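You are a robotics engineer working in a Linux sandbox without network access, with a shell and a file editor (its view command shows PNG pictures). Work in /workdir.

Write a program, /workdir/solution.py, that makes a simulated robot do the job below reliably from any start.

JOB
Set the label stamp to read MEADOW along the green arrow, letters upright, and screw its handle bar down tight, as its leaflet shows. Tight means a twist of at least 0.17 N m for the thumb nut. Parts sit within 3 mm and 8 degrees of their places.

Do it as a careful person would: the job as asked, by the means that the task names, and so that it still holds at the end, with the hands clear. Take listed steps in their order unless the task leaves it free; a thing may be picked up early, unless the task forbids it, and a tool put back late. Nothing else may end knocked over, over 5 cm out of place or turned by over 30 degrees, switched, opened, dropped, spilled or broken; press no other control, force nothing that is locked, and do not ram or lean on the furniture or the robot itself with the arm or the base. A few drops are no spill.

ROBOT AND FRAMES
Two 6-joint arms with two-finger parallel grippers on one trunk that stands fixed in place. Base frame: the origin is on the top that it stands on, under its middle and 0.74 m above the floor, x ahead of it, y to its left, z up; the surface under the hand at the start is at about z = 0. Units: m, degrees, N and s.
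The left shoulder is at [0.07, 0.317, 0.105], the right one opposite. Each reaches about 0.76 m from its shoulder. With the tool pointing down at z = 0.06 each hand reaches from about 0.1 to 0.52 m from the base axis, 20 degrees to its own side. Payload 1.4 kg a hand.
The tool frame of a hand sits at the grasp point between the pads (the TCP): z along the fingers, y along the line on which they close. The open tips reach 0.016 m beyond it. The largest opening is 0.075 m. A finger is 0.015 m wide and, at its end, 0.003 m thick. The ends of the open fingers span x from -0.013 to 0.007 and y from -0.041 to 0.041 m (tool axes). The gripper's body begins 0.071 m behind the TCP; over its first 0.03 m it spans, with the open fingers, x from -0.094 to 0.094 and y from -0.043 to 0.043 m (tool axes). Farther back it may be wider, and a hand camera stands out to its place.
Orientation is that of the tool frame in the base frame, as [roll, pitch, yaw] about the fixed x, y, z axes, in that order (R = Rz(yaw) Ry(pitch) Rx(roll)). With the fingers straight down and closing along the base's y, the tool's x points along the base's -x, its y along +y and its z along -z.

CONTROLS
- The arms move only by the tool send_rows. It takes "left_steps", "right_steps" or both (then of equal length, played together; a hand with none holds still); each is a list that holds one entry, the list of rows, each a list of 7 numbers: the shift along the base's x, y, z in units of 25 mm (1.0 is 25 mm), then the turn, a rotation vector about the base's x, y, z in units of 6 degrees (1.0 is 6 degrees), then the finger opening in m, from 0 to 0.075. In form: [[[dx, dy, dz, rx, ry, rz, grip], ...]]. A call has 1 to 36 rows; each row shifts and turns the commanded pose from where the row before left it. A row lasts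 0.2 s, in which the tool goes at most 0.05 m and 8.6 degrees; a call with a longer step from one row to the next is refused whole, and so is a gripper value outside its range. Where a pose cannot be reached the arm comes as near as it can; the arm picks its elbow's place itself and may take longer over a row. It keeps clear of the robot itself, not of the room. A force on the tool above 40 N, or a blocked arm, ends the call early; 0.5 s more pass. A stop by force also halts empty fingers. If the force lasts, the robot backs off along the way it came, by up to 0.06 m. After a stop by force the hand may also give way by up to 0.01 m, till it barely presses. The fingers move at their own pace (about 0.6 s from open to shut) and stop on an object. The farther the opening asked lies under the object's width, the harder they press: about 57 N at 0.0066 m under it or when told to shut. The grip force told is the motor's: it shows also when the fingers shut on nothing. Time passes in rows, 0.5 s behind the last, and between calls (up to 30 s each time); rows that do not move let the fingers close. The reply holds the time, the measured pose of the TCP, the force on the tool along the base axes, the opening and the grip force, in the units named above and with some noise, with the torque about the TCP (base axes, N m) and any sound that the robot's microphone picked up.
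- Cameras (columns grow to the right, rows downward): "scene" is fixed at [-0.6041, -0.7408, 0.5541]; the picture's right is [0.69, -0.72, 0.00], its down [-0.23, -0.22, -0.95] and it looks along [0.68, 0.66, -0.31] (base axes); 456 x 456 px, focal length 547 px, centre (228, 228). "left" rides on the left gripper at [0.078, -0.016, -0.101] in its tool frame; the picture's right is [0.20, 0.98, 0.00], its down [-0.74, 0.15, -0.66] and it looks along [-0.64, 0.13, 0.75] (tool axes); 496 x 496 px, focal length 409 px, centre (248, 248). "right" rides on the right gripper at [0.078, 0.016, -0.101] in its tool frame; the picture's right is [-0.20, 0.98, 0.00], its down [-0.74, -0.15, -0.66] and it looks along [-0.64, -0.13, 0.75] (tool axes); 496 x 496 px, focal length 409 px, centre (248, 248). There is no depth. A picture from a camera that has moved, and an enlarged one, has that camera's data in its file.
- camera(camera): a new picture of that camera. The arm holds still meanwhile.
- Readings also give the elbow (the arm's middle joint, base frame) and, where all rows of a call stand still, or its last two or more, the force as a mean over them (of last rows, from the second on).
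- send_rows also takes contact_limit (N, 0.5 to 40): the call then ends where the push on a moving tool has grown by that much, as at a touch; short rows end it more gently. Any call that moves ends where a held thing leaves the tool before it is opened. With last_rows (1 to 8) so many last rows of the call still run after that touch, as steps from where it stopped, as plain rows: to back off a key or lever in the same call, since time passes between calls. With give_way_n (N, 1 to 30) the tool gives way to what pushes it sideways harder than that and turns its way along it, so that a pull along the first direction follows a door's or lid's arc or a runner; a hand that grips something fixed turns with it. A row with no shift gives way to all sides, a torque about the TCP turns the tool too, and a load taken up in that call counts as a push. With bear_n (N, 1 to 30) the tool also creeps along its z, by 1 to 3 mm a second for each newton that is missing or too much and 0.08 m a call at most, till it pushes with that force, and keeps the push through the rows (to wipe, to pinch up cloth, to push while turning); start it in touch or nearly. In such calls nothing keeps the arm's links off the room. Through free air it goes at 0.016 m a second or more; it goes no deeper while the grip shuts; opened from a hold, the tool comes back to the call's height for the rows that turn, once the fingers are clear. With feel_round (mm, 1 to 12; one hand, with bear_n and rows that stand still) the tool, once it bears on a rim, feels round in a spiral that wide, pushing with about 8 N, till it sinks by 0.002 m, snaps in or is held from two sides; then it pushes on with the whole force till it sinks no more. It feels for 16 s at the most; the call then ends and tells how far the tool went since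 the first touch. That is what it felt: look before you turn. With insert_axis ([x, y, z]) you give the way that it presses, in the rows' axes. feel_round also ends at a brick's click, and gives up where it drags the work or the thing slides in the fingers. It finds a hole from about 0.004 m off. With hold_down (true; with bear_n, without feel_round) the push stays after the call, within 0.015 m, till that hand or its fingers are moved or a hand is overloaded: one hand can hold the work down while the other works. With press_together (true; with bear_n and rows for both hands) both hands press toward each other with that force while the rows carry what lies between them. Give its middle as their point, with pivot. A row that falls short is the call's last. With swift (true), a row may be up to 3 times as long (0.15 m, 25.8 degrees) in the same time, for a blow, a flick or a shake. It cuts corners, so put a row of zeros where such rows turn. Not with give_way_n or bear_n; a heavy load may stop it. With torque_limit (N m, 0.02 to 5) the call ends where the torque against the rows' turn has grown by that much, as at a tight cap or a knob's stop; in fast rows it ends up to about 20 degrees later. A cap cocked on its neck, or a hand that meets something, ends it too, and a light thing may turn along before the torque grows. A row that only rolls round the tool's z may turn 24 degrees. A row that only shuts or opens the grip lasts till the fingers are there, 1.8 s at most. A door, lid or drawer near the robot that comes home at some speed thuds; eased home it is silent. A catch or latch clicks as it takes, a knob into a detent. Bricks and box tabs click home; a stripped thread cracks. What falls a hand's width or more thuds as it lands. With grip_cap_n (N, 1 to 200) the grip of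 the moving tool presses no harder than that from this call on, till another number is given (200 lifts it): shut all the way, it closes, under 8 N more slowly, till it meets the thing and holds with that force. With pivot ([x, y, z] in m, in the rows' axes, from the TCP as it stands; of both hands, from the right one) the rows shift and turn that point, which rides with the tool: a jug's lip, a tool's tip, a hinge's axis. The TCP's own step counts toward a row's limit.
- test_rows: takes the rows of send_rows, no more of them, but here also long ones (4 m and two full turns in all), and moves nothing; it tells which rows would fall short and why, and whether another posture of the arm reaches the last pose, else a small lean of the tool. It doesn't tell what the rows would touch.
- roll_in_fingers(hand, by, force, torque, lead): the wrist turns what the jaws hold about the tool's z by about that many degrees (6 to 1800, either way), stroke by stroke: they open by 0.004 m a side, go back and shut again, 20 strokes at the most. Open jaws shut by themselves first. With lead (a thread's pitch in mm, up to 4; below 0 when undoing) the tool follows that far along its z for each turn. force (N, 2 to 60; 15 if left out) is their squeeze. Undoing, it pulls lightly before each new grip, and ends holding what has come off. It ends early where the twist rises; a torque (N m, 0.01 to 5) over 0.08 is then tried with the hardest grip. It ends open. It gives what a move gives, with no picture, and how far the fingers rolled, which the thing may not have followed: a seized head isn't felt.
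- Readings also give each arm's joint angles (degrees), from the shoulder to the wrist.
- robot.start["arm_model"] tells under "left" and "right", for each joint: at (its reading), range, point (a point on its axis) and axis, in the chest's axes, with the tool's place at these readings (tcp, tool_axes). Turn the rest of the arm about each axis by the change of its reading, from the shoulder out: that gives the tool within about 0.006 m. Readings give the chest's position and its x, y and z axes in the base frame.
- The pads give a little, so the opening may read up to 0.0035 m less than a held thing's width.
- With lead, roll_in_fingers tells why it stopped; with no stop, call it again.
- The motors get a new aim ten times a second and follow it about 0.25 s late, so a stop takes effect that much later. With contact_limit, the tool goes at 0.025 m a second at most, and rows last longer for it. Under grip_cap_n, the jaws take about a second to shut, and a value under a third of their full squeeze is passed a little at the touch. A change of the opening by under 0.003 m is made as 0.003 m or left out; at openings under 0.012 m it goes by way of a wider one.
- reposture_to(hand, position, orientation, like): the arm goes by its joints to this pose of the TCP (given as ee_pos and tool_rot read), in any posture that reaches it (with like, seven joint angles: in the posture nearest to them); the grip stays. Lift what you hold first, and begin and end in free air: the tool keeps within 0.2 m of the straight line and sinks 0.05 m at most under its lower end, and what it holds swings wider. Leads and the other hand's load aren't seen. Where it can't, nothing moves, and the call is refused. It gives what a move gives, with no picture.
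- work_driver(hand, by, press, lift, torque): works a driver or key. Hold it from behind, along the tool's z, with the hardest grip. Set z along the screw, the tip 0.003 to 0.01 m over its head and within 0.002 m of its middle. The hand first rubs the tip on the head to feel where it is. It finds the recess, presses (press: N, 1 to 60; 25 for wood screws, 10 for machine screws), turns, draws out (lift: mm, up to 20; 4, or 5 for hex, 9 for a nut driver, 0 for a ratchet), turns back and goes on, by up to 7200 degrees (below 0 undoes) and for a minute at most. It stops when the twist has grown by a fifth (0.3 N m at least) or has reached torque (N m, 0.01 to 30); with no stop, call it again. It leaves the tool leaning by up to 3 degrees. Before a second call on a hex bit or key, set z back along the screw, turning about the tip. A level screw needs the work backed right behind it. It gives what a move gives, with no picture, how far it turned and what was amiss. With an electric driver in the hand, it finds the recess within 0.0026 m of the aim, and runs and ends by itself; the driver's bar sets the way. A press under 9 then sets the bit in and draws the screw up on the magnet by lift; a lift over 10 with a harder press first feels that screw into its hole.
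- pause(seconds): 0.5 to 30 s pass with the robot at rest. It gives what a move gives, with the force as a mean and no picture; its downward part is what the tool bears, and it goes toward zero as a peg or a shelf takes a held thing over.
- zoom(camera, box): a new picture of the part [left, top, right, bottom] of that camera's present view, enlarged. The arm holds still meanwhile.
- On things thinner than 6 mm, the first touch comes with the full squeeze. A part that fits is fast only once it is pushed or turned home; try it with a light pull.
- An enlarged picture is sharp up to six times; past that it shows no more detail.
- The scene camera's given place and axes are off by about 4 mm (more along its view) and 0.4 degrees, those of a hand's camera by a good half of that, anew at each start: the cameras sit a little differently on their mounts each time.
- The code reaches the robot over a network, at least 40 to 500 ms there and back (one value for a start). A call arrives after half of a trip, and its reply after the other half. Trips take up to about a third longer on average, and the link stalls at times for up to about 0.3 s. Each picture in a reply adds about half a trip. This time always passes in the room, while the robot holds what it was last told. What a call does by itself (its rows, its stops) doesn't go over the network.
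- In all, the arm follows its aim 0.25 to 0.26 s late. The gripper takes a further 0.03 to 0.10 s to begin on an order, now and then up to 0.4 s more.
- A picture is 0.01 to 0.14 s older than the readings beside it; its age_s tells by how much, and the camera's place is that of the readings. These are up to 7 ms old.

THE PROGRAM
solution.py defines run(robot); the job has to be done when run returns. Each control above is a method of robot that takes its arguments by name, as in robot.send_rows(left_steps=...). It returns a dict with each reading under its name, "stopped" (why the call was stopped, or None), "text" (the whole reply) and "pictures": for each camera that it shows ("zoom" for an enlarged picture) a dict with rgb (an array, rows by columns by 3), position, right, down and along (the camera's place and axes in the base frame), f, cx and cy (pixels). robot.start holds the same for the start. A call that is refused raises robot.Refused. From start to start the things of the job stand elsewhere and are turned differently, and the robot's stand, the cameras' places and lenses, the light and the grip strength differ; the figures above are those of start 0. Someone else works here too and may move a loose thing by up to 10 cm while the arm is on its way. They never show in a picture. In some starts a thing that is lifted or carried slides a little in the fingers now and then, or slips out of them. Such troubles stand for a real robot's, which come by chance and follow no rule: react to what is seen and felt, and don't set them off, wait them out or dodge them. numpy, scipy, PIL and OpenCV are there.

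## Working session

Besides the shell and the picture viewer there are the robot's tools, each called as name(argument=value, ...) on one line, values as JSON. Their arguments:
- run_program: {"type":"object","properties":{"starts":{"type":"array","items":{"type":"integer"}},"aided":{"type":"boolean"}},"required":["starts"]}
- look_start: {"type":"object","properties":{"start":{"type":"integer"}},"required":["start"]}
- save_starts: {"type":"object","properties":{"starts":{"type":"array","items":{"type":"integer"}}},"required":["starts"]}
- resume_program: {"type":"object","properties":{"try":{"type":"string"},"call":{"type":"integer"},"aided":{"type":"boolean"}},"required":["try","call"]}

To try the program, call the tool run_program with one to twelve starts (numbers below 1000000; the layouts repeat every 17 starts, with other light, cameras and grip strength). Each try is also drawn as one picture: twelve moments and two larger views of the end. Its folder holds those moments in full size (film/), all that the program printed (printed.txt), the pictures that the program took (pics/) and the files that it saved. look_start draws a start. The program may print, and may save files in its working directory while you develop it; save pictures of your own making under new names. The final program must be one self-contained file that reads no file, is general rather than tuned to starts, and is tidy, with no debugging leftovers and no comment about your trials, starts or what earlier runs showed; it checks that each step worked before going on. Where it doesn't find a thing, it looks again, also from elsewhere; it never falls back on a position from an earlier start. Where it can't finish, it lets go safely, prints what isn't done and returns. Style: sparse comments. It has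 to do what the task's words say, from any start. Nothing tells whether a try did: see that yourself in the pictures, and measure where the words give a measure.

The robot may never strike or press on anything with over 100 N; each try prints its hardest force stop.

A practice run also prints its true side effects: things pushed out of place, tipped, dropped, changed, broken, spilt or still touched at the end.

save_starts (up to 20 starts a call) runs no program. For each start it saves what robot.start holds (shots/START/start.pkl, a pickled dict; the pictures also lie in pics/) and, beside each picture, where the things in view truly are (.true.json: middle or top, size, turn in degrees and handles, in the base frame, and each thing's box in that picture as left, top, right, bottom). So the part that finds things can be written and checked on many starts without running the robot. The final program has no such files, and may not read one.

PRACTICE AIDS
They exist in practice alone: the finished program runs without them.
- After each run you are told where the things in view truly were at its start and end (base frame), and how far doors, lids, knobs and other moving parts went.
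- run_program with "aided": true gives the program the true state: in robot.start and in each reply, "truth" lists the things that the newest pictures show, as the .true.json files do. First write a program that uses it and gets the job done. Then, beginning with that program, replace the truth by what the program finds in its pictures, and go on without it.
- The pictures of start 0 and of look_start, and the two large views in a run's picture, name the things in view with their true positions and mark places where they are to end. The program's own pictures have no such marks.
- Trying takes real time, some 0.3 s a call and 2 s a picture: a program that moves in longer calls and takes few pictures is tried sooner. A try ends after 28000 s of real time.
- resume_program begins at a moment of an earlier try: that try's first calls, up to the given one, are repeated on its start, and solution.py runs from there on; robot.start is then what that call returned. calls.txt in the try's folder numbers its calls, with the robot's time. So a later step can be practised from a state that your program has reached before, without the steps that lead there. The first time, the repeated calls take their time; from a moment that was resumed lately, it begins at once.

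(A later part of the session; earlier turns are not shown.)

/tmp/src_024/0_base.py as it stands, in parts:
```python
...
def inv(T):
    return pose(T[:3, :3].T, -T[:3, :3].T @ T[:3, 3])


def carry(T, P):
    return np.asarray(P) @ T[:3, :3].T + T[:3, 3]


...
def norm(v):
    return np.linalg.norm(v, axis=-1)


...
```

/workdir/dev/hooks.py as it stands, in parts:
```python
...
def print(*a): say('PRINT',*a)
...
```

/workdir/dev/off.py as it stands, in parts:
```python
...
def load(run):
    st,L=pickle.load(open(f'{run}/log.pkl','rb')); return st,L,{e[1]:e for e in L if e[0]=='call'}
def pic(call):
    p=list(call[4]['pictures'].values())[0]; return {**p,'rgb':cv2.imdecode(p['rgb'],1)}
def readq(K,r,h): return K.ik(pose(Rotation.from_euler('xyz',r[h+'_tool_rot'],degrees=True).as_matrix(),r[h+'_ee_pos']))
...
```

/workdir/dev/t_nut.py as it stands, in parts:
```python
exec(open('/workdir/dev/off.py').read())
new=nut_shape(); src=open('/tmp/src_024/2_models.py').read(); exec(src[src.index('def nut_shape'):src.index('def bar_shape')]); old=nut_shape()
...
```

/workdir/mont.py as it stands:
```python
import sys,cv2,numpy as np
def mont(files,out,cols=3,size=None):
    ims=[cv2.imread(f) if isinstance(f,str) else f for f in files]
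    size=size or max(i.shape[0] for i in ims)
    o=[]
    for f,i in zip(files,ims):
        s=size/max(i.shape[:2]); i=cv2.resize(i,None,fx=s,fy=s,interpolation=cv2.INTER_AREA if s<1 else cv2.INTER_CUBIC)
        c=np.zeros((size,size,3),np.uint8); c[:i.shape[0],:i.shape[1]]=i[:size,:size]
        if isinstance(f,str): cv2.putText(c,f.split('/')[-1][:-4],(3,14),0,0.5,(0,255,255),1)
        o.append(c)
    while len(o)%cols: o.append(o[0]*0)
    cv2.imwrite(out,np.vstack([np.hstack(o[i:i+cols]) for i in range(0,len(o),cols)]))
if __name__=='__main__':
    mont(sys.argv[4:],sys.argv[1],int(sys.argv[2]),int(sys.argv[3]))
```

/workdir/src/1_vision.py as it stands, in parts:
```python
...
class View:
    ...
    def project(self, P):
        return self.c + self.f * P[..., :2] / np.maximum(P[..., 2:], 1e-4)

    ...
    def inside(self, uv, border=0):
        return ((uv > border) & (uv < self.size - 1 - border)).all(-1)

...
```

View /workdir/m1.png

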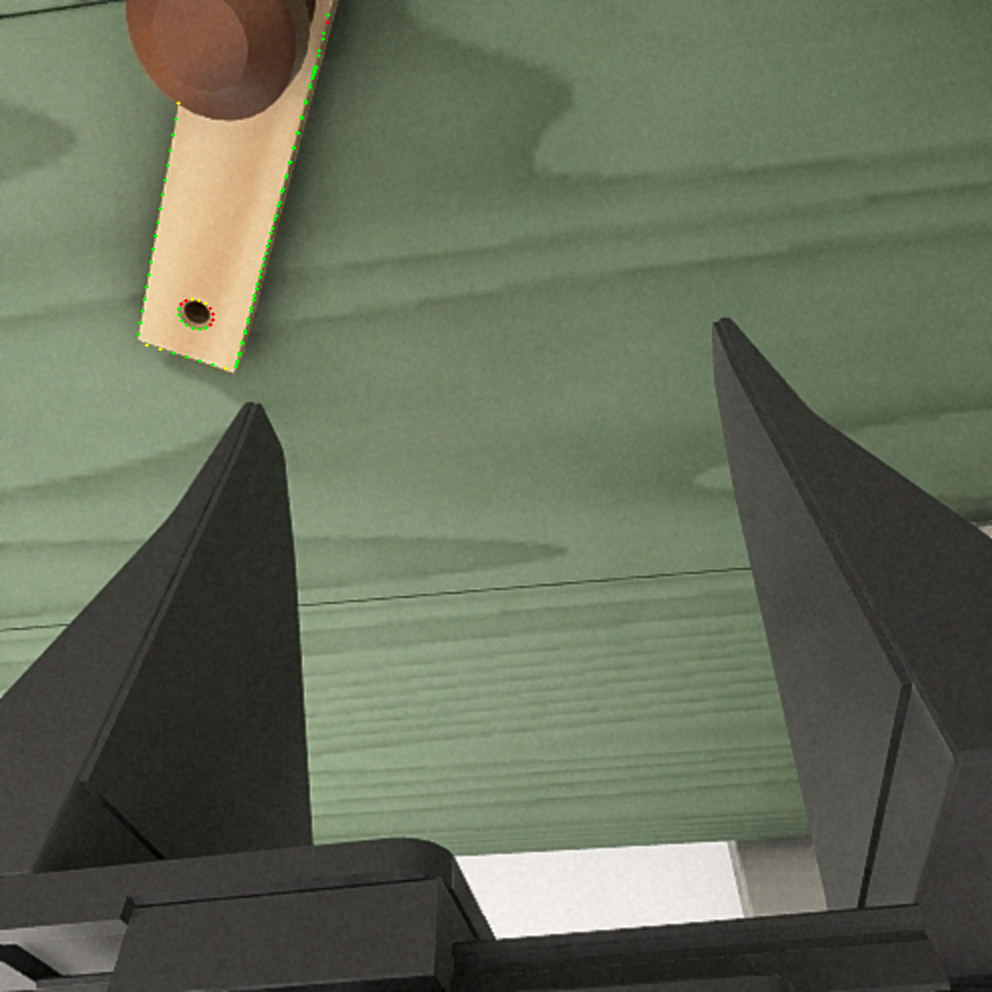

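```bash
cd /workdir && for r in runs/02[0145]_*; do n=$(grep -m1 "PLAN\|STEP drag" $r/trace.txt | sed 's/\[//; s/ .*//'); [ -n "$n" ] && echo -n "$(basename $r) $n $(awk -F'[][ ]' -v n=$n '$2<=n' $r/trace.txt | grep -c 'ADOPT.*False'); "; done; echo; grep "letter A\|lookout" runs/025_start86/trace.txt | awk -F'[][ ]' '$2>=645 && $2<=720' | cut -c1-120 | head -40; grep "letter M" runs/025_start96/trace.txt | awk -F'[][ ]' '$2>=343 && $2<=570' | cut -c1-120 | head -60; cat > /tmp/a.py <<'E'
exec(open('/workdir/dev/off.py').read())
ims=[]
for run,a,b,p0 in (('runs/025_start86',645,760,(.25,.22,.015)),('runs/025_start96',343,570,(.36,.12,.04))):
    st,L,C=load(run); Z=[]
    for n in C:
        if a<=n<=b and C[n][4].get('pictures'):
            v=View(pic(C[n])); uv=v.project(carry(inv(v.told),np.array(p0)))
            if C[n][2]=='zoom' and v.inside(uv,-60): Z.append(n)
    T=[t for n in Z[:1] for t in C[n][4]['truth'] if norm(np.array(t['centre'])-p0)<.03]; print(T)
    for n in [Z[int(i)] for i in np.linspace(0,len(Z)-1,10)]:
        p=pic(C[n]); im=p['rgb'][...,::-1].copy(); cv2.putText(im,str(n),(5,30),0,1,(0,255,255),2); ims.append(cv2.resize(im,(300,300),interpolation=cv2.INTER_AREA))
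cv2.imwrite('m1.png',np.vstack([np.hstack(ims[i:i+5]) for i in (0,5,10,15)]))
E
python3 /tmp/a.py
```

```text
020_start37 99 1; 020_start41 70 0; 020_start43 255 1; 020_start44 99 0; 020_start49 100 0; 020_start50 76 0; 021_start52 83 4; 021_start53 83 0; 021_start57 178 0; 021_start59 92 3; 021_start62 82 0; 021_start64 84 0; 024_start68 107 2; 024_start72 90 0; 024_start75 79 0; 024_start77 247 0; 024_start80 78 0; 024_start82 96 0; 025_start86 442 26; 025_start87 115 0; 025_start90 101 0; 025_start96 74 0; 
[647 1040s] STEP set_letter letter A
[649 1040s] noid letter A 0.38 n74
[652 1045s] lookout left [-15. -12.  10.  -5. -10.  55.]
[654 1045s] noid letter A 0.51 n84
[657 1051s] lookout left [-15. -12.  10.  -5.  -8. 105.]
[659 1051s] noid letter A 0.37 n64
[662 1059s] lookout left [-60. -12.  10.  -5. -10.  55.]
[666 1063s] lookout left [-60. -25.  25.  -5. -10.  55.]
[670 1069s] lookout left [ 30. -25.  25.  -5.  -9.  56.]
[674 1077s] lookout left [  0.   0.  -2.  -5.  10. -55.]
[678 1081s] lookout left [-45.  -1.  -2.  -5.  10. -56.]
[682 1086s] lookout left [-60.  20. -28.  -5.  10. -55.]
[686 1090s] lookout left [-30.  21. -28.  -5.  11. -55.]
[690 1096s] lookout left [ 30.  20. -28.  -5.  10. -54.]
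[694 1101s] lookout left [ 75.   0.  -2.  -5.  11. -55.]
[698 1105s] lookout left [ 60. -25.  25.  -5.  10. -54.]
[702 1112s] lookout left [-75. -25.  25.  -5.  10. -56.]
[706 1117s] lookout left [ -75.   20.  -28.   -5.    8. -105.]
[710 1124s] lookout left [  -0.   21.  -28.   -5.    8. -105.]
[717 1135s] lookout right [-45. -12.  10.  -6.  -0.  -0.]
[343 503s] STEP set_letter letter M
[348 506s] sightfail l letter M 0.38 n140
[348 506s] SITS letter M False [0. 0. 0.]
[353 511s] sightfail l letter M 0.27 n144
[353 511s] SITS letter M False [0. 0. 0.]
[358 515s] sightfail l letter M 0.37 n71
[358 515s] SITS letter M False [0. 0. 0.]
[360 515s] noid letter M 0.46 n78
[365 526s] noid letter M 0.55 n55
[370 538s] noid letter M 0.49 n75
[375 548s] noid letter M 0.56 n88
[420 611s] noid letter M 0.59 n20
[432 630s] noid letter M 0.48 n61
[433 630s] noid letter M 0.52 n61
[434 630s] noid letter M 0.59 n62
[439 638s] noid letter M 0.50 n61
[440 638s] noid letter M 0.53 n61
[445 647s] noid letter M 0.45 n65
[446 647s] noid letter M 0.51 n62
[447 647s] noid letter M 0.75 n24
[452 655s] noid letter M 0.44 n64
[453 655s] noid letter M 0.50 n50
[454 655s] noid letter M 0.47 n61
[459 663s] noid letter M 0.52 n62
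[460 663s] noid letter M 0.48 n62
[465 670s] noid letter M 0.40 n66
[466 670s] noid letter M 0.40 n61
[467 670s] noid letter M 0.38 n63
[472 679s] noid letter M 0.31 n68
[473 679s] noid letter M 0.41 n68
[474 679s] noid letter M 0.64 n28
[483 694s] see r letter M FAIL 0.83 n82 [18.7 -0.1  3.9 -0.  39.7  0.6]
[483 694s] see r letter M ok 0.83 n82 [-0.  0.  0.  0. -0.  0.]
[483 694s] ADOPT letter M True [0.36 0.12 0.04] [ 0.77 -0.01  0.64] -142
[488 704s] sightfail r letter M 0.20 n30
[488 704s] SITS letter M False [0. 0. 0.]
[493 708s] sightfail r letter M 0.46 n26
[493 708s] SITS letter M False [0. 0. 0.]
[498 714s] sightfail r letter M 0.28 n32
[498 714s] SITS letter M False [0. 0. 0.]
[500 714s] see r letter M FAIL 0.95 n86 [20.6  0.7  3.9  0.  39.5 -7.5]
[500 714s] see r letter M ok 0.95 n86 [-0. -0. -0.  0.  0.  0.]
[500 714s] ADOPT letter M True [0.36 0.12 0.04] [0.76 0.12 0.63] -156
[500 714s] PLAN none letter M [0.36 0.12 0.04] [0.8 0.1 0.6]
[502 714s] see r letter M FAIL 0.95 n86 [20.7  0.8  3.9  0.  39.6 -7.7]
[502 714s] see r letter M ok 0.95 n86 [-0. -0. -0.  0. -0. -0.]
[502 714s] ADOPT letter M True [0.36 0.12 0.04] [0.76 0.12 0.64] -157
[502 714s] SETBACK found no good grasp of the letter M
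[502 714s] PRINT Setback: found no good grasp of the letter M
[503 732s] STEP set_letter letter M
[508 735s] sightfail r letter M 0.19 n32
[508 735s] SITS letter M False [0. 0. 0.]
[513 740s] sightfail r letter M 0.40 n30
[513 740s] SITS letter M False [0. 0. 0.]
[518 744s] sightfail r letter M 0.21 n24
[518 744s] SITS letter M False [0. 0. 0.]
[520 744s] noid letter M 0.78 n18
[525 754s] noid letter M 0.50 n60
[530 764s] see r letter M FAIL 0.95 n86 [19.9  0.8  3.9  0.  39.8 -8. ]
[530 764s] see r letter M ok 0.95 n86 [-0. -0. -0.  0. -0.  0.]
[{'name': 'letter block', 'centre': [0.261, 0.225, 0.017], 'size': [0.02, 0.024, 0.034], 'yaw': 107.0, 'tilt': 45, 'foot_top_z': [-0.004, 0.037]}]
[{'name': 'letter block', 'centre': [0.36, 0.121, 0.04], 'size': [0.02, 0.024, 0.034], 'yaw': -74.0, 'tilt': 50, 'foot_top_z': [0.017, 0.063]}, {'name': 'letter block', 'centre': [0.352, 0.094, 0.028], 'size': [0.02, 0.024, 0.034], 'yaw': -90.0, 'tilt': 0, 'foot_top_z': [0.011, 0.045]}]grep: runs/020_start35/trace.txt: No such file or directory
grep: runs/020_start36/trace.txt: No such file or directory
grep: runs/020_start40/trace.txt: No such file or directory
grep: runs/020_start42/trace.txt: No such file or directory
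grep: runs/020_start45/trace.txt: No such file or directory
grep: runs/020_start47/trace.txt: No such file or directory
```

View /workdir/m1.png

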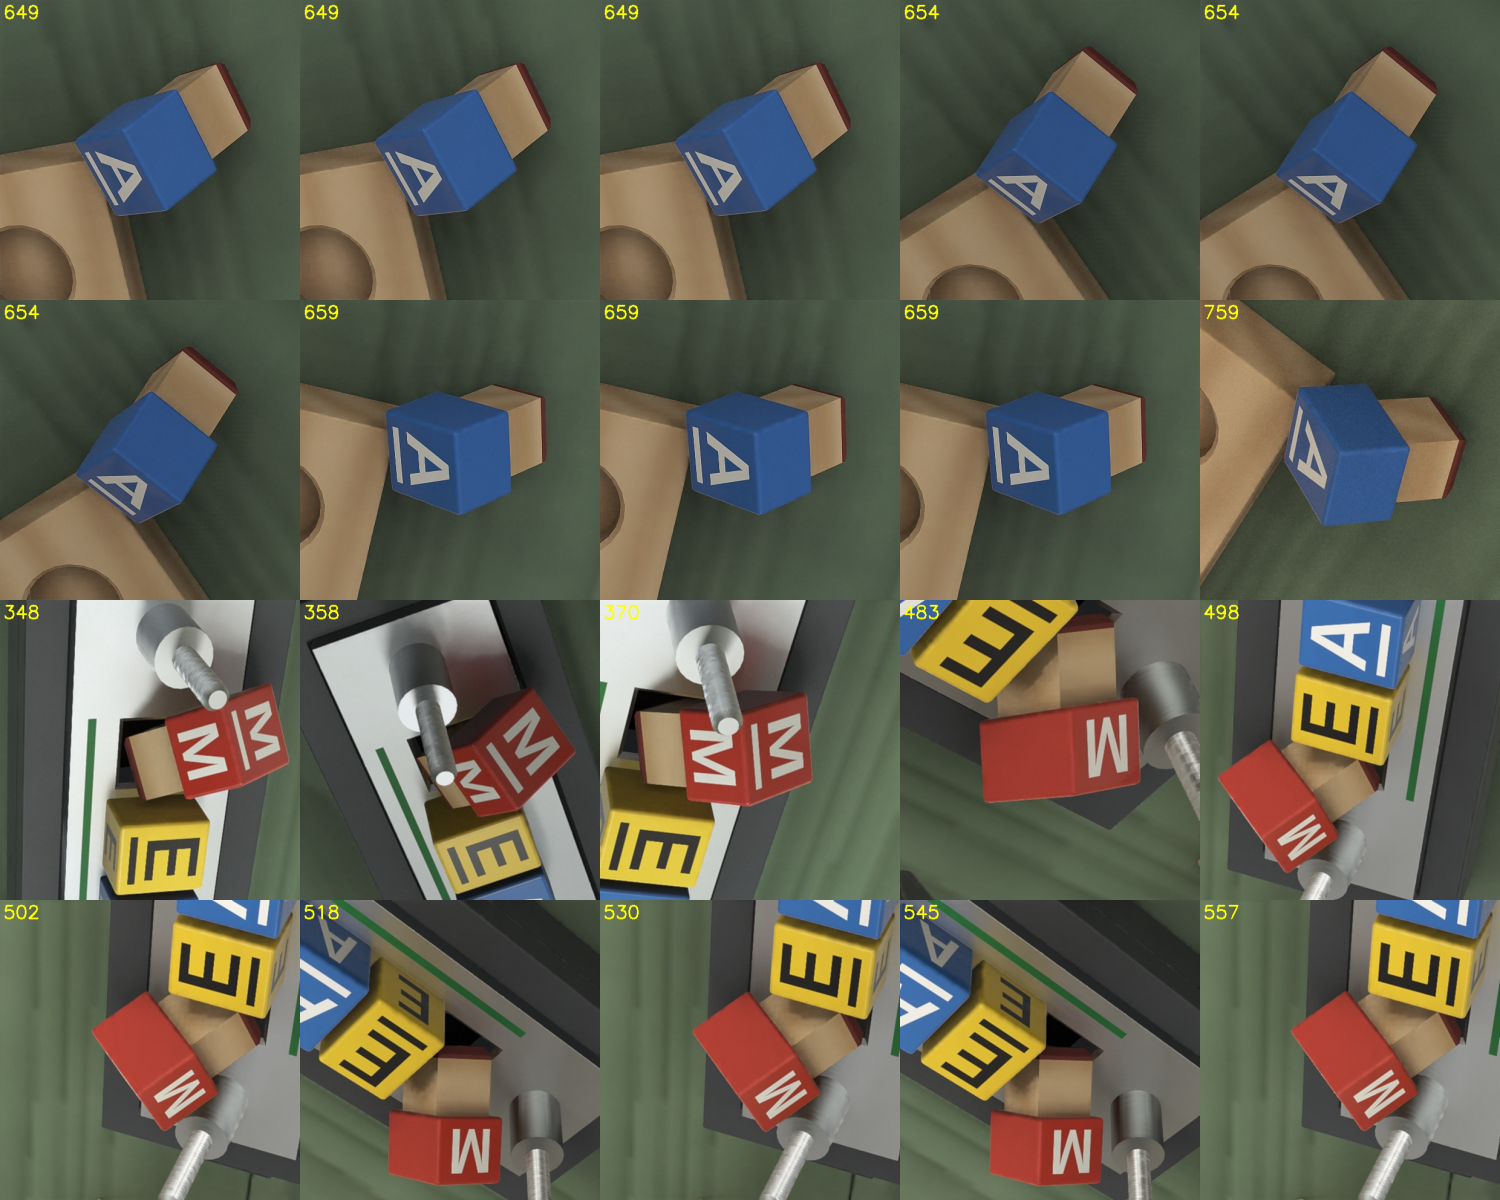

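```bash
cd /workdir; wc -l src/*.py; cat build.sh; cat src/0_base.py src/1_vision.py
```

```text
  154 src/0_base.py
  210 src/1_vision.py
  151 src/2_models.py
  324 src/3_arm.py
  114 src/4_plan.py
  176 src/5_world.py
  285 src/6_find.py
  441 src/7_job.py
 1855 total
#!/bin/bash
cd /workdir; if [ -z "$1" ]; then cat src/[0-9]_*.py > solution.py; else cat src/[0-9]_*.py dev/hooks.py dev/truth.py dev/$1.py > solution.py; fi; python3 -m py_compile solution.py && wc -l solution.py
"""Sets the label stamp to MEADOW, lays the handle bar on its studs and screws both thumb nuts tight."""
import re
from collections import Counter

import cv2
import numpy as np
from scipy.spatial import ConvexHull
from scipy.spatial.transform import Rotation

MM = 0.001
DEG = np.pi / 180
EX, EY, EZ = np.eye(3)
DOWN = np.diag([-1.0, 1.0, -1.0])


class Setback(Exception):
    """A step did not work; the job looks again and retries."""


# ---------------------------------------------------------------- geometry

def rot(w):
    return cv2.Rodrigues(np.asarray(w, float))[0]


def unrot(R):
    return Rotation.from_matrix(R).as_rotvec()


def rx(deg):
    return rot(EX * deg * DEG)


def ry(deg):
    return rot(EY * deg * DEG)


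def rz(deg):
    return rot(EZ * deg * DEG)


def pose(R=np.eye(3), p=(0, 0, 0)):
    T = np.eye(4)
    T[:3, :3], T[:3, 3] = R, p
    return T


def shift(x=0.0, y=0.0, z=0.0):
    return pose(p=(x, y, z))


def about(point, R):
    return pose(R, point - R @ point)


def inv(T):
    return pose(T[:3, :3].T, -T[:3, :3].T @ T[:3, 3])


def carry(T, P):
    return np.asarray(P) @ T[:3, :3].T + T[:3, 3]


def nudge(X, d):
    return X @ pose(rot(d[3:]), d[:3])


def gap(A, B):
    D = inv(A) @ B
    return np.r_[D[:3, 3], unrot(D[:3, :3])]


def apart(A, B):
    """Distance in m and angle in degrees between two poses."""
    d = gap(A, B)
    return norm(d[:3]), norm(d[3:]) / DEG


def norm(v):
    return np.linalg.norm(v, axis=-1)


def bearing(v):
    return np.arctan2(v[1], v[0]) / DEG


def corners(x, y, z):
    return np.array([[a, b, c] for a in x for b in y for c in z], float)


def ring(r, z, x=0.0, n=16):
    a = np.arange(n) * 2 * np.pi / n
    return np.c_[x + r * np.cos(a), r * np.sin(a), np.full(n, float(z))]


def rect(x0, x1, y0, y1, z):
    return np.array([[x0, y0, z], [x1, y0, z], [x1, y1, z], [x0, y1, z]], float)


class Chain:
    """One arm's kinematics. Angles: base, shoulder, elbow, wrist pitch, wrist yaw, roll; 0 with the tool down."""
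    USED = [0, 1, 3, 4, 5, 6]
    ZERO = np.array([0, 0, 90, 90, 90, 0.0])
    AXES = np.array([EZ, EY, EY, EY, EX, EZ])

    def __init__(self, start, hand):
        model, chest = start["arm_model"][hand], np.array(start["chest position"])
        at, span, point, axis = (np.array(model[k], float)[self.USED] for k in ("at", "range", "point", "axis"))
        T, points, axes = np.eye(4), [], []
        for a, p, d in zip(axis, point + chest, self.ZERO - at):
            points.append(carry(T, p))
            axes.append(T[:3, :3] @ a)
            T = T @ about(p, rot(a / norm(a) * d * DEG))
        sign = np.sign((np.array(axes) * self.AXES).sum(1))
        self.low, self.high = np.sort((span - self.ZERO[:, None]) * sign[:, None], axis=1).T
        self.low[2] = max(self.low[2], -62)  # a straighter elbow no longer holds its aim
        self.points = np.array(points)
        self.points[:, 1] = self.points[0, 1]
        self.points[4:, 0], self.points[4:, 2] = points[5][0], points[4][2]
        self.tcp = carry(T, np.array(model["tcp"]) + chest)
        self.tcp[1] = self.points[0, 1]
        self.base = self.points[0] * [1, 1, 0]

    def fk(self, q):
        T = np.eye(4)
        for a, p, d in zip(self.AXES, self.points, q):
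            T = T @ about(p, rot(a * d * DEG))
        return T @ pose(DOWN, self.tcp)

    def ik(self, T):
        """Takes one pose or an array of them; gives NaN out of reach."""
        R = T[..., :3, :3] @ DOWN
        x, y, z = np.moveaxis(T[..., :3, 3] - R @ (self.tcp - self.points[4]) - self.base, -1, 0)
        base = np.arctan2(y, x)
        c, s = np.cos(base)[..., None], np.sin(base)[..., None]
        out, across = c * R[..., 0, :] + s * R[..., 1, :], c * R[..., 1, :] - s * R[..., 0, :]
        pitch = np.arctan2(out[..., 2], R[..., 2, 2])
        yaw, roll = -np.arcsin(np.clip(across[..., 2], -1, 1)), np.arctan2(across[..., 0], across[..., 1])
        shoulder, elbow, wrist, centre = (self.points[1:5] - self.base) @ [1j, 0, 1]
        d = z + 1j * np.hypot(x, y) - (centre - wrist) * np.exp(1j * pitch) - shoulder
        upper, fore = elbow - shoulder, wrist - elbow
        a, b, c = abs(upper), abs(fore), abs(d)
        with np.errstate(invalid="ignore"):
            q1 = np.angle(d / upper) - np.arccos((a * a + c * c - b * b) / (2 * a * c))
            q2 = np.arccos((c * c - a * a - b * b) / (2 * a * b)) - np.angle(fore / upper)
        return np.stack([base, q1, q2, pitch - q1 - q2, yaw, roll], -1) / DEG

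    def margin(self, q):
        return np.nan_to_num(np.minimum(q - self.low, self.high - q).min(-1), nan=-90)

    def ease(self, q):
        """The margin, allowing for the wrist meeting its stop early when the arm is stretched."""
        return np.fmin(self.margin(q), self.high[3] - np.maximum(-25 - q[..., 2], 0) ** 2 / 75 - q[..., 3])


# ---------------------------------------------------------------- fitting shapes to pictures

ANY, BRIGHT, GREEN = np.zeros(3), np.ones(3) / 3 ** 0.5, np.array([-0.85, 0.1, -0.5])


class Solid:
    """A convex body, from points in mm."""

    def __init__(self, *points):
        self.points = np.vstack(points) * MM
        self.planes = np.unique(ConvexHull(self.points).equations.round(7), axis=0)

    def outside(self, point):
        return (self.planes @ np.r_[point, 1]).max() > 0

    def hides(self, eye, P, grow):
        n, d = self.planes[:, :3], self.planes[:, 3] - grow
        b = (P - eye) @ n.T
        b[np.abs(b) < 1e-12] = 1e-12
        t = -(n @ eye + d) / b
        enter, leave = np.where(b < 0, t, -np.inf).max(1), np.where(b > 0, t, np.inf).min(1)
        return (enter < leave) & (enter < 1) & (leave > 0)


class Shape:
    """Edges, in mm. A row holds point, tangent, the colour of the left side, weight, face normal and rounding."""

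    def __init__(self, *solids):
        self.rows, self.solids, self.riders = np.zeros((0, 14)), list(solids), {}

    def add(self, P, t, colour=ANY, weight=1.0, facing=(0, 0, 0), radius=0.0):
        for r in (radius, -radius) if radius else (0,):
            columns = [np.broadcast_to(v, (len(P), np.shape(np.atleast_1d(v))[-1]))
                       for v in (P * MM, t, colour, weight, facing, r * MM)]
            self.rows = np.vstack([self.rows, np.hstack(columns)])

    def line(self, a, b, step, trim=0.8, **look):
        a, b = np.array(a, float), np.array(b, float)
        size = norm(b - a)
        trim = min(trim, size / 3)
        n = max(1, round((size - 2 * trim) / step))
        t = (b - a) / size
        self.add(a + np.outer(trim + (np.arange(n) + 0.5) / n * (size - 2 * trim), t), t, **look)

    def loop(self, points, step, **look):
        for a, b in zip(points, np.roll(points, -1, 0)):
            self.line(a, b, step, **look)

    def circle(self, r, z, x=0.0, n=32, **look):
        P = ring(r, z, x, n)
        self.add(P, np.cross(EZ, P - [x, 0, z]) / r, **look)

    def box(self, x, y, low, high, r, step, **look):
        """A box with rounded edges, of which only the outline shows reliably."""
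        core = corners((r - x, x - r), (r - y, y - r), (low + r, high - r))
        out = np.sign(core - core.mean(0))
        for i, j in ((i, i + bit) for i in range(8) for bit in (1, 2, 4) if not i & bit):
            self.line(core[i], core[j], step, radius=r, facing=(out[i] + out[j]) / 8 ** 0.5, **look)
        self.solids.append(Solid(*[core + r * out * np.maximum(e, 0.4) for e in np.eye(3)]))

    def outline(self, eye):
        """The rows moved out to where their rounding is grazed; those that face away get no weight."""
        rows = self.rows.copy()
        t, facing, r, sight = rows[:, 3:6], rows[:, 10:13], rows[:, 13:14], eye - rows[:, :3]
        sight /= norm(sight)[:, None]
        side = np.cross(t, sight)
        steep = norm(side)
        side /= steep[:, None] + 1e-9
        k = np.clip(r / (norm(eye - rows[:, :3]) * steep + 1e-9)[:, None], -1, 1)
        out = side * np.sqrt(1 - k * k) + k * np.cross(side, t)
        rows[:, :3] += r * out
        shown = np.where(r[:, 0], (np.sign(r) * out * facing).sum(1) > 0.62, (sight * facing).sum(1) > 0.25)
        rows[:, 9] *= (shown | ~facing.any(1)) & (steep > 0.2)
        return rows

    def visible(self, X, blockers=()):
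        """The rows seen with the shape at X in the camera; blockers are (solid, its pose in the camera, margin)."""
        eye = inv(X)[:3, 3]
        rows = self.outline(eye)
        rows = rows[rows[:, 9] > 0]
        for solid in self.solids:
            rows = rows[~solid.hides(eye, rows[:, :3], -0.25 * MM)]
        riders = [(solid, X @ place, 0.7 * MM) for shape, place in self.riders.items() for solid in shape.solids]
        for solid, Y, margin in (*riders, *blockers):
            Z = inv(Y)
            rows = rows[~solid.hides(Z[:3, 3], carry(Z @ X, rows[:, :3]), margin)]
        return rows


class View:
    def __init__(self, picture):
        self.rgb = np.asarray(picture["rgb"])
        self.f, self.c = picture["f"], np.array([picture["cx"], picture["cy"]]) - 0.5
        self.size = np.array(self.rgb.shape[1::-1])
        u, _, v = np.linalg.svd(np.array([picture["right"], picture["down"], picture["along"]], float).T)
        self.told = pose(u @ v, picture["position"])
        self.img = cv2.GaussianBlur(self.rgb.astype(np.float32), (0, 0), 0.7)
        self.gain = np.clip(110 / np.median(self.img.max(2)), 0.8, 2.0)
        self.blockers = []

    def project(self, P):
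        return self.c + self.f * P[..., :2] / np.maximum(P[..., 2:], 1e-4)

    def ray(self, uv):
        d = np.r_[(uv - self.c) / self.f, 1]
        return d / norm(d)

    def inside(self, uv, border=0):
        return ((uv > border) & (uv < self.size - 1 - border)).all(-1)

    def sample(self, uv, img=None):
        img = self.img if img is None else img
        return cv2.remap(img, np.float32(uv), None, cv2.INTER_LINEAR, borderMode=cv2.BORDER_REPLICATE)

    def edges(self, shape, X):
        rows = shape.visible(X, self.blockers)
        P = carry(X, rows[:, :3])
        uv = self.project(P)
        t = self.project(P + rows[:, 3:6] @ X[:3, :3].T * 1e-4) - uv
        t /= norm(t)[:, None] + 1e-12
        ok = self.inside(uv, 3) & (P[:, 2] > 0.02)
        return rows[ok], uv[ok], np.c_[t[ok, 1], -t[ok, 0]]

    def measure(self, rows, uv, n, reach):
        """How far along its normal each edge lies in the picture, and how clear it is."""
        line = uv[:, None] + np.arange(-reach - 2, reach + 3)[:, None] * n[:, None]
        t = 1.3 * (n[:, ::-1] * [1, -1])[:, None]
        profile = (self.sample(line) + self.sample(line + t) + self.sample(line - t)) / 3 * self.gain
        ahead, behind = profile[:, 2:], profile[:, :-2]
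        g = (ahead - behind) / np.sqrt((ahead + behind).mean(2, keepdims=True) / 200 + 0.15)
        colour, tint = rows[:, None, 6:9], g - g.mean(2, keepdims=True)
        g = np.where(colour.any(2), (g * colour).sum(2), np.sqrt((g ** 2).sum(2) + 2 * (tint ** 2).sum(2)))
        s = np.arange(-reach, reach + 1)
        a, b, c = g[:, :-2], g[:, 1:-1], g[:, 2:]
        merit = ((b >= a) & (b > c) & (b > 8)) * np.sqrt(np.abs(b)) * np.exp(-0.5 * (s / (0.7 * reach)) ** 2)
        i, k = np.arange(len(g)), merit.argmax(1)
        a, b, c, found = a[i, k], b[i, k], c[i, k], merit[i, k] > 0
        return found * (s[k] + 0.5 * (c - a) / np.maximum(2 * b - a - c, 1e-3)), found * np.clip(b / 30, 0, 1)


class Fit:
    """The pose X in the camera at which a shape best matches the edges, given a prior pose and its covariance."""

    def __init__(self, views, shape, X, prior, spread, reaches=(6, 4, 3, 2, 2)):
        self.views, self.X, self.share, self.count, hold = views, X, 0.0, 0, np.linalg.inv(spread)
        for reach in reaches:
            found = []
            for view in views:
                rows, uv, n = view.edges(shape, self.X)
                if len(rows):
                    offset, clear = view.measure(rows, uv, n, reach)
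                    found.append((view, rows, uv + offset[:, None] * n, n, clear))
            self.count = sum(f[1][:, 9].sum() for f in found)
            if self.count < 12:
                self.share = 0.0
                return
            for scale in (0.5, 0.35, 0.25):
                self.weigh(found, scale * reach + 0.2)
                self.X = nudge(self.X, np.linalg.solve(self.info + hold, self.pull - hold @ gap(prior, self.X)))
        self.weigh(found, 0.7)

    def weigh(self, found, scale):
        self.info, self.pull, votes = np.zeros((6, 6)), np.zeros(6), []
        for view, rows, target, n, clear in found:
            P = carry(self.X, rows[:, :3])
            e = ((target - view.project(P)) * n).sum(1)
            zoom = view.f / P[:, 2]
            d = np.c_[n, -(n * P[:, :2]).sum(1) / P[:, 2]] * zoom[:, None] @ self.X[:3, :3]
            J = np.c_[d, np.cross(rows[:, :3], d)]
            noise = np.hypot(0.3, 0.15 * MM * zoom)
            # Neighbouring edges err alike, so all of them count as only a few.
            w = clear * rows[:, 9] / (1 + (e / (scale + noise - 0.3)) ** 2) ** 2 / noise ** 2 * 16 / max(self.count, 60)
            self.info += (J.T * w) @ J
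            self.pull += J.T @ (w * e)
            votes.append([(clear > 0.3) & (np.abs(e) < 0.6 + 1.5 * noise), rows[:, 9], rows[:, 6:9].any(1)])
        met, weight, printed = np.hstack(votes)
        self.share = met @ weight / self.count
        if printed.sum() > 34:
            self.share = min(self.share, 0.1 + np.average(met, weights=weight * printed))

    def spin(self, angle):
        A = np.kron(np.eye(2), rz(angle))
        self.X, self.info, self.pull = self.X @ pose(rz(angle)), A.T @ self.info @ A, A.T @ self.pull


def slide(view, shape, poses, reach):
    """Swings each pose across the picture to where its edges match best. Gives (score, pose), the best first."""
    reach = int(min(reach, 150))
    step = max(1, round(reach / 14))
    blur = cv2.GaussianBlur(view.img, (0, 0), 0.8 * step)
    gx, gy = (cv2.Sobel(blur, -1, *order) * view.gain * max(step, 1.5) / 4 for order in ((1, 0), (0, 1)))
    s = np.arange(-(reach // step), reach // step + 1) * step
    grid = np.stack(np.meshgrid(s, s), -1).reshape(-1, 2)
    results = []
    for X in poses:
        rows, uv, n = view.edges(shape, X)
        if len(rows) < 12:
            continue
        pick = np.linspace(0, len(rows) - 1, min(len(rows), 160)).astype(int)
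        rows, uv, n = rows[pick], uv[pick], np.float32(n[pick])
        at = uv[:, None] + grid
        g = view.sample(at, gx) * n[:, :1, None] + view.sample(at, gy) * n[:, 1:, None]
        colour = rows[:, None, 6:9]
        g = np.where(colour.any(2), (g * colour).sum(2), norm(g)) * view.inside(at)
        score = rows[:, 9] @ np.tanh(g / 45) / (rows[:, 9].sum() + 4)
        swing = np.cross(view.ray(uv.mean(0)), view.ray(uv.mean(0) + grid[score.argmax()]))
        results.append((score.max(), pose(rot(swing)) @ X))
    return sorted(results, key=lambda r: -r[0])
```

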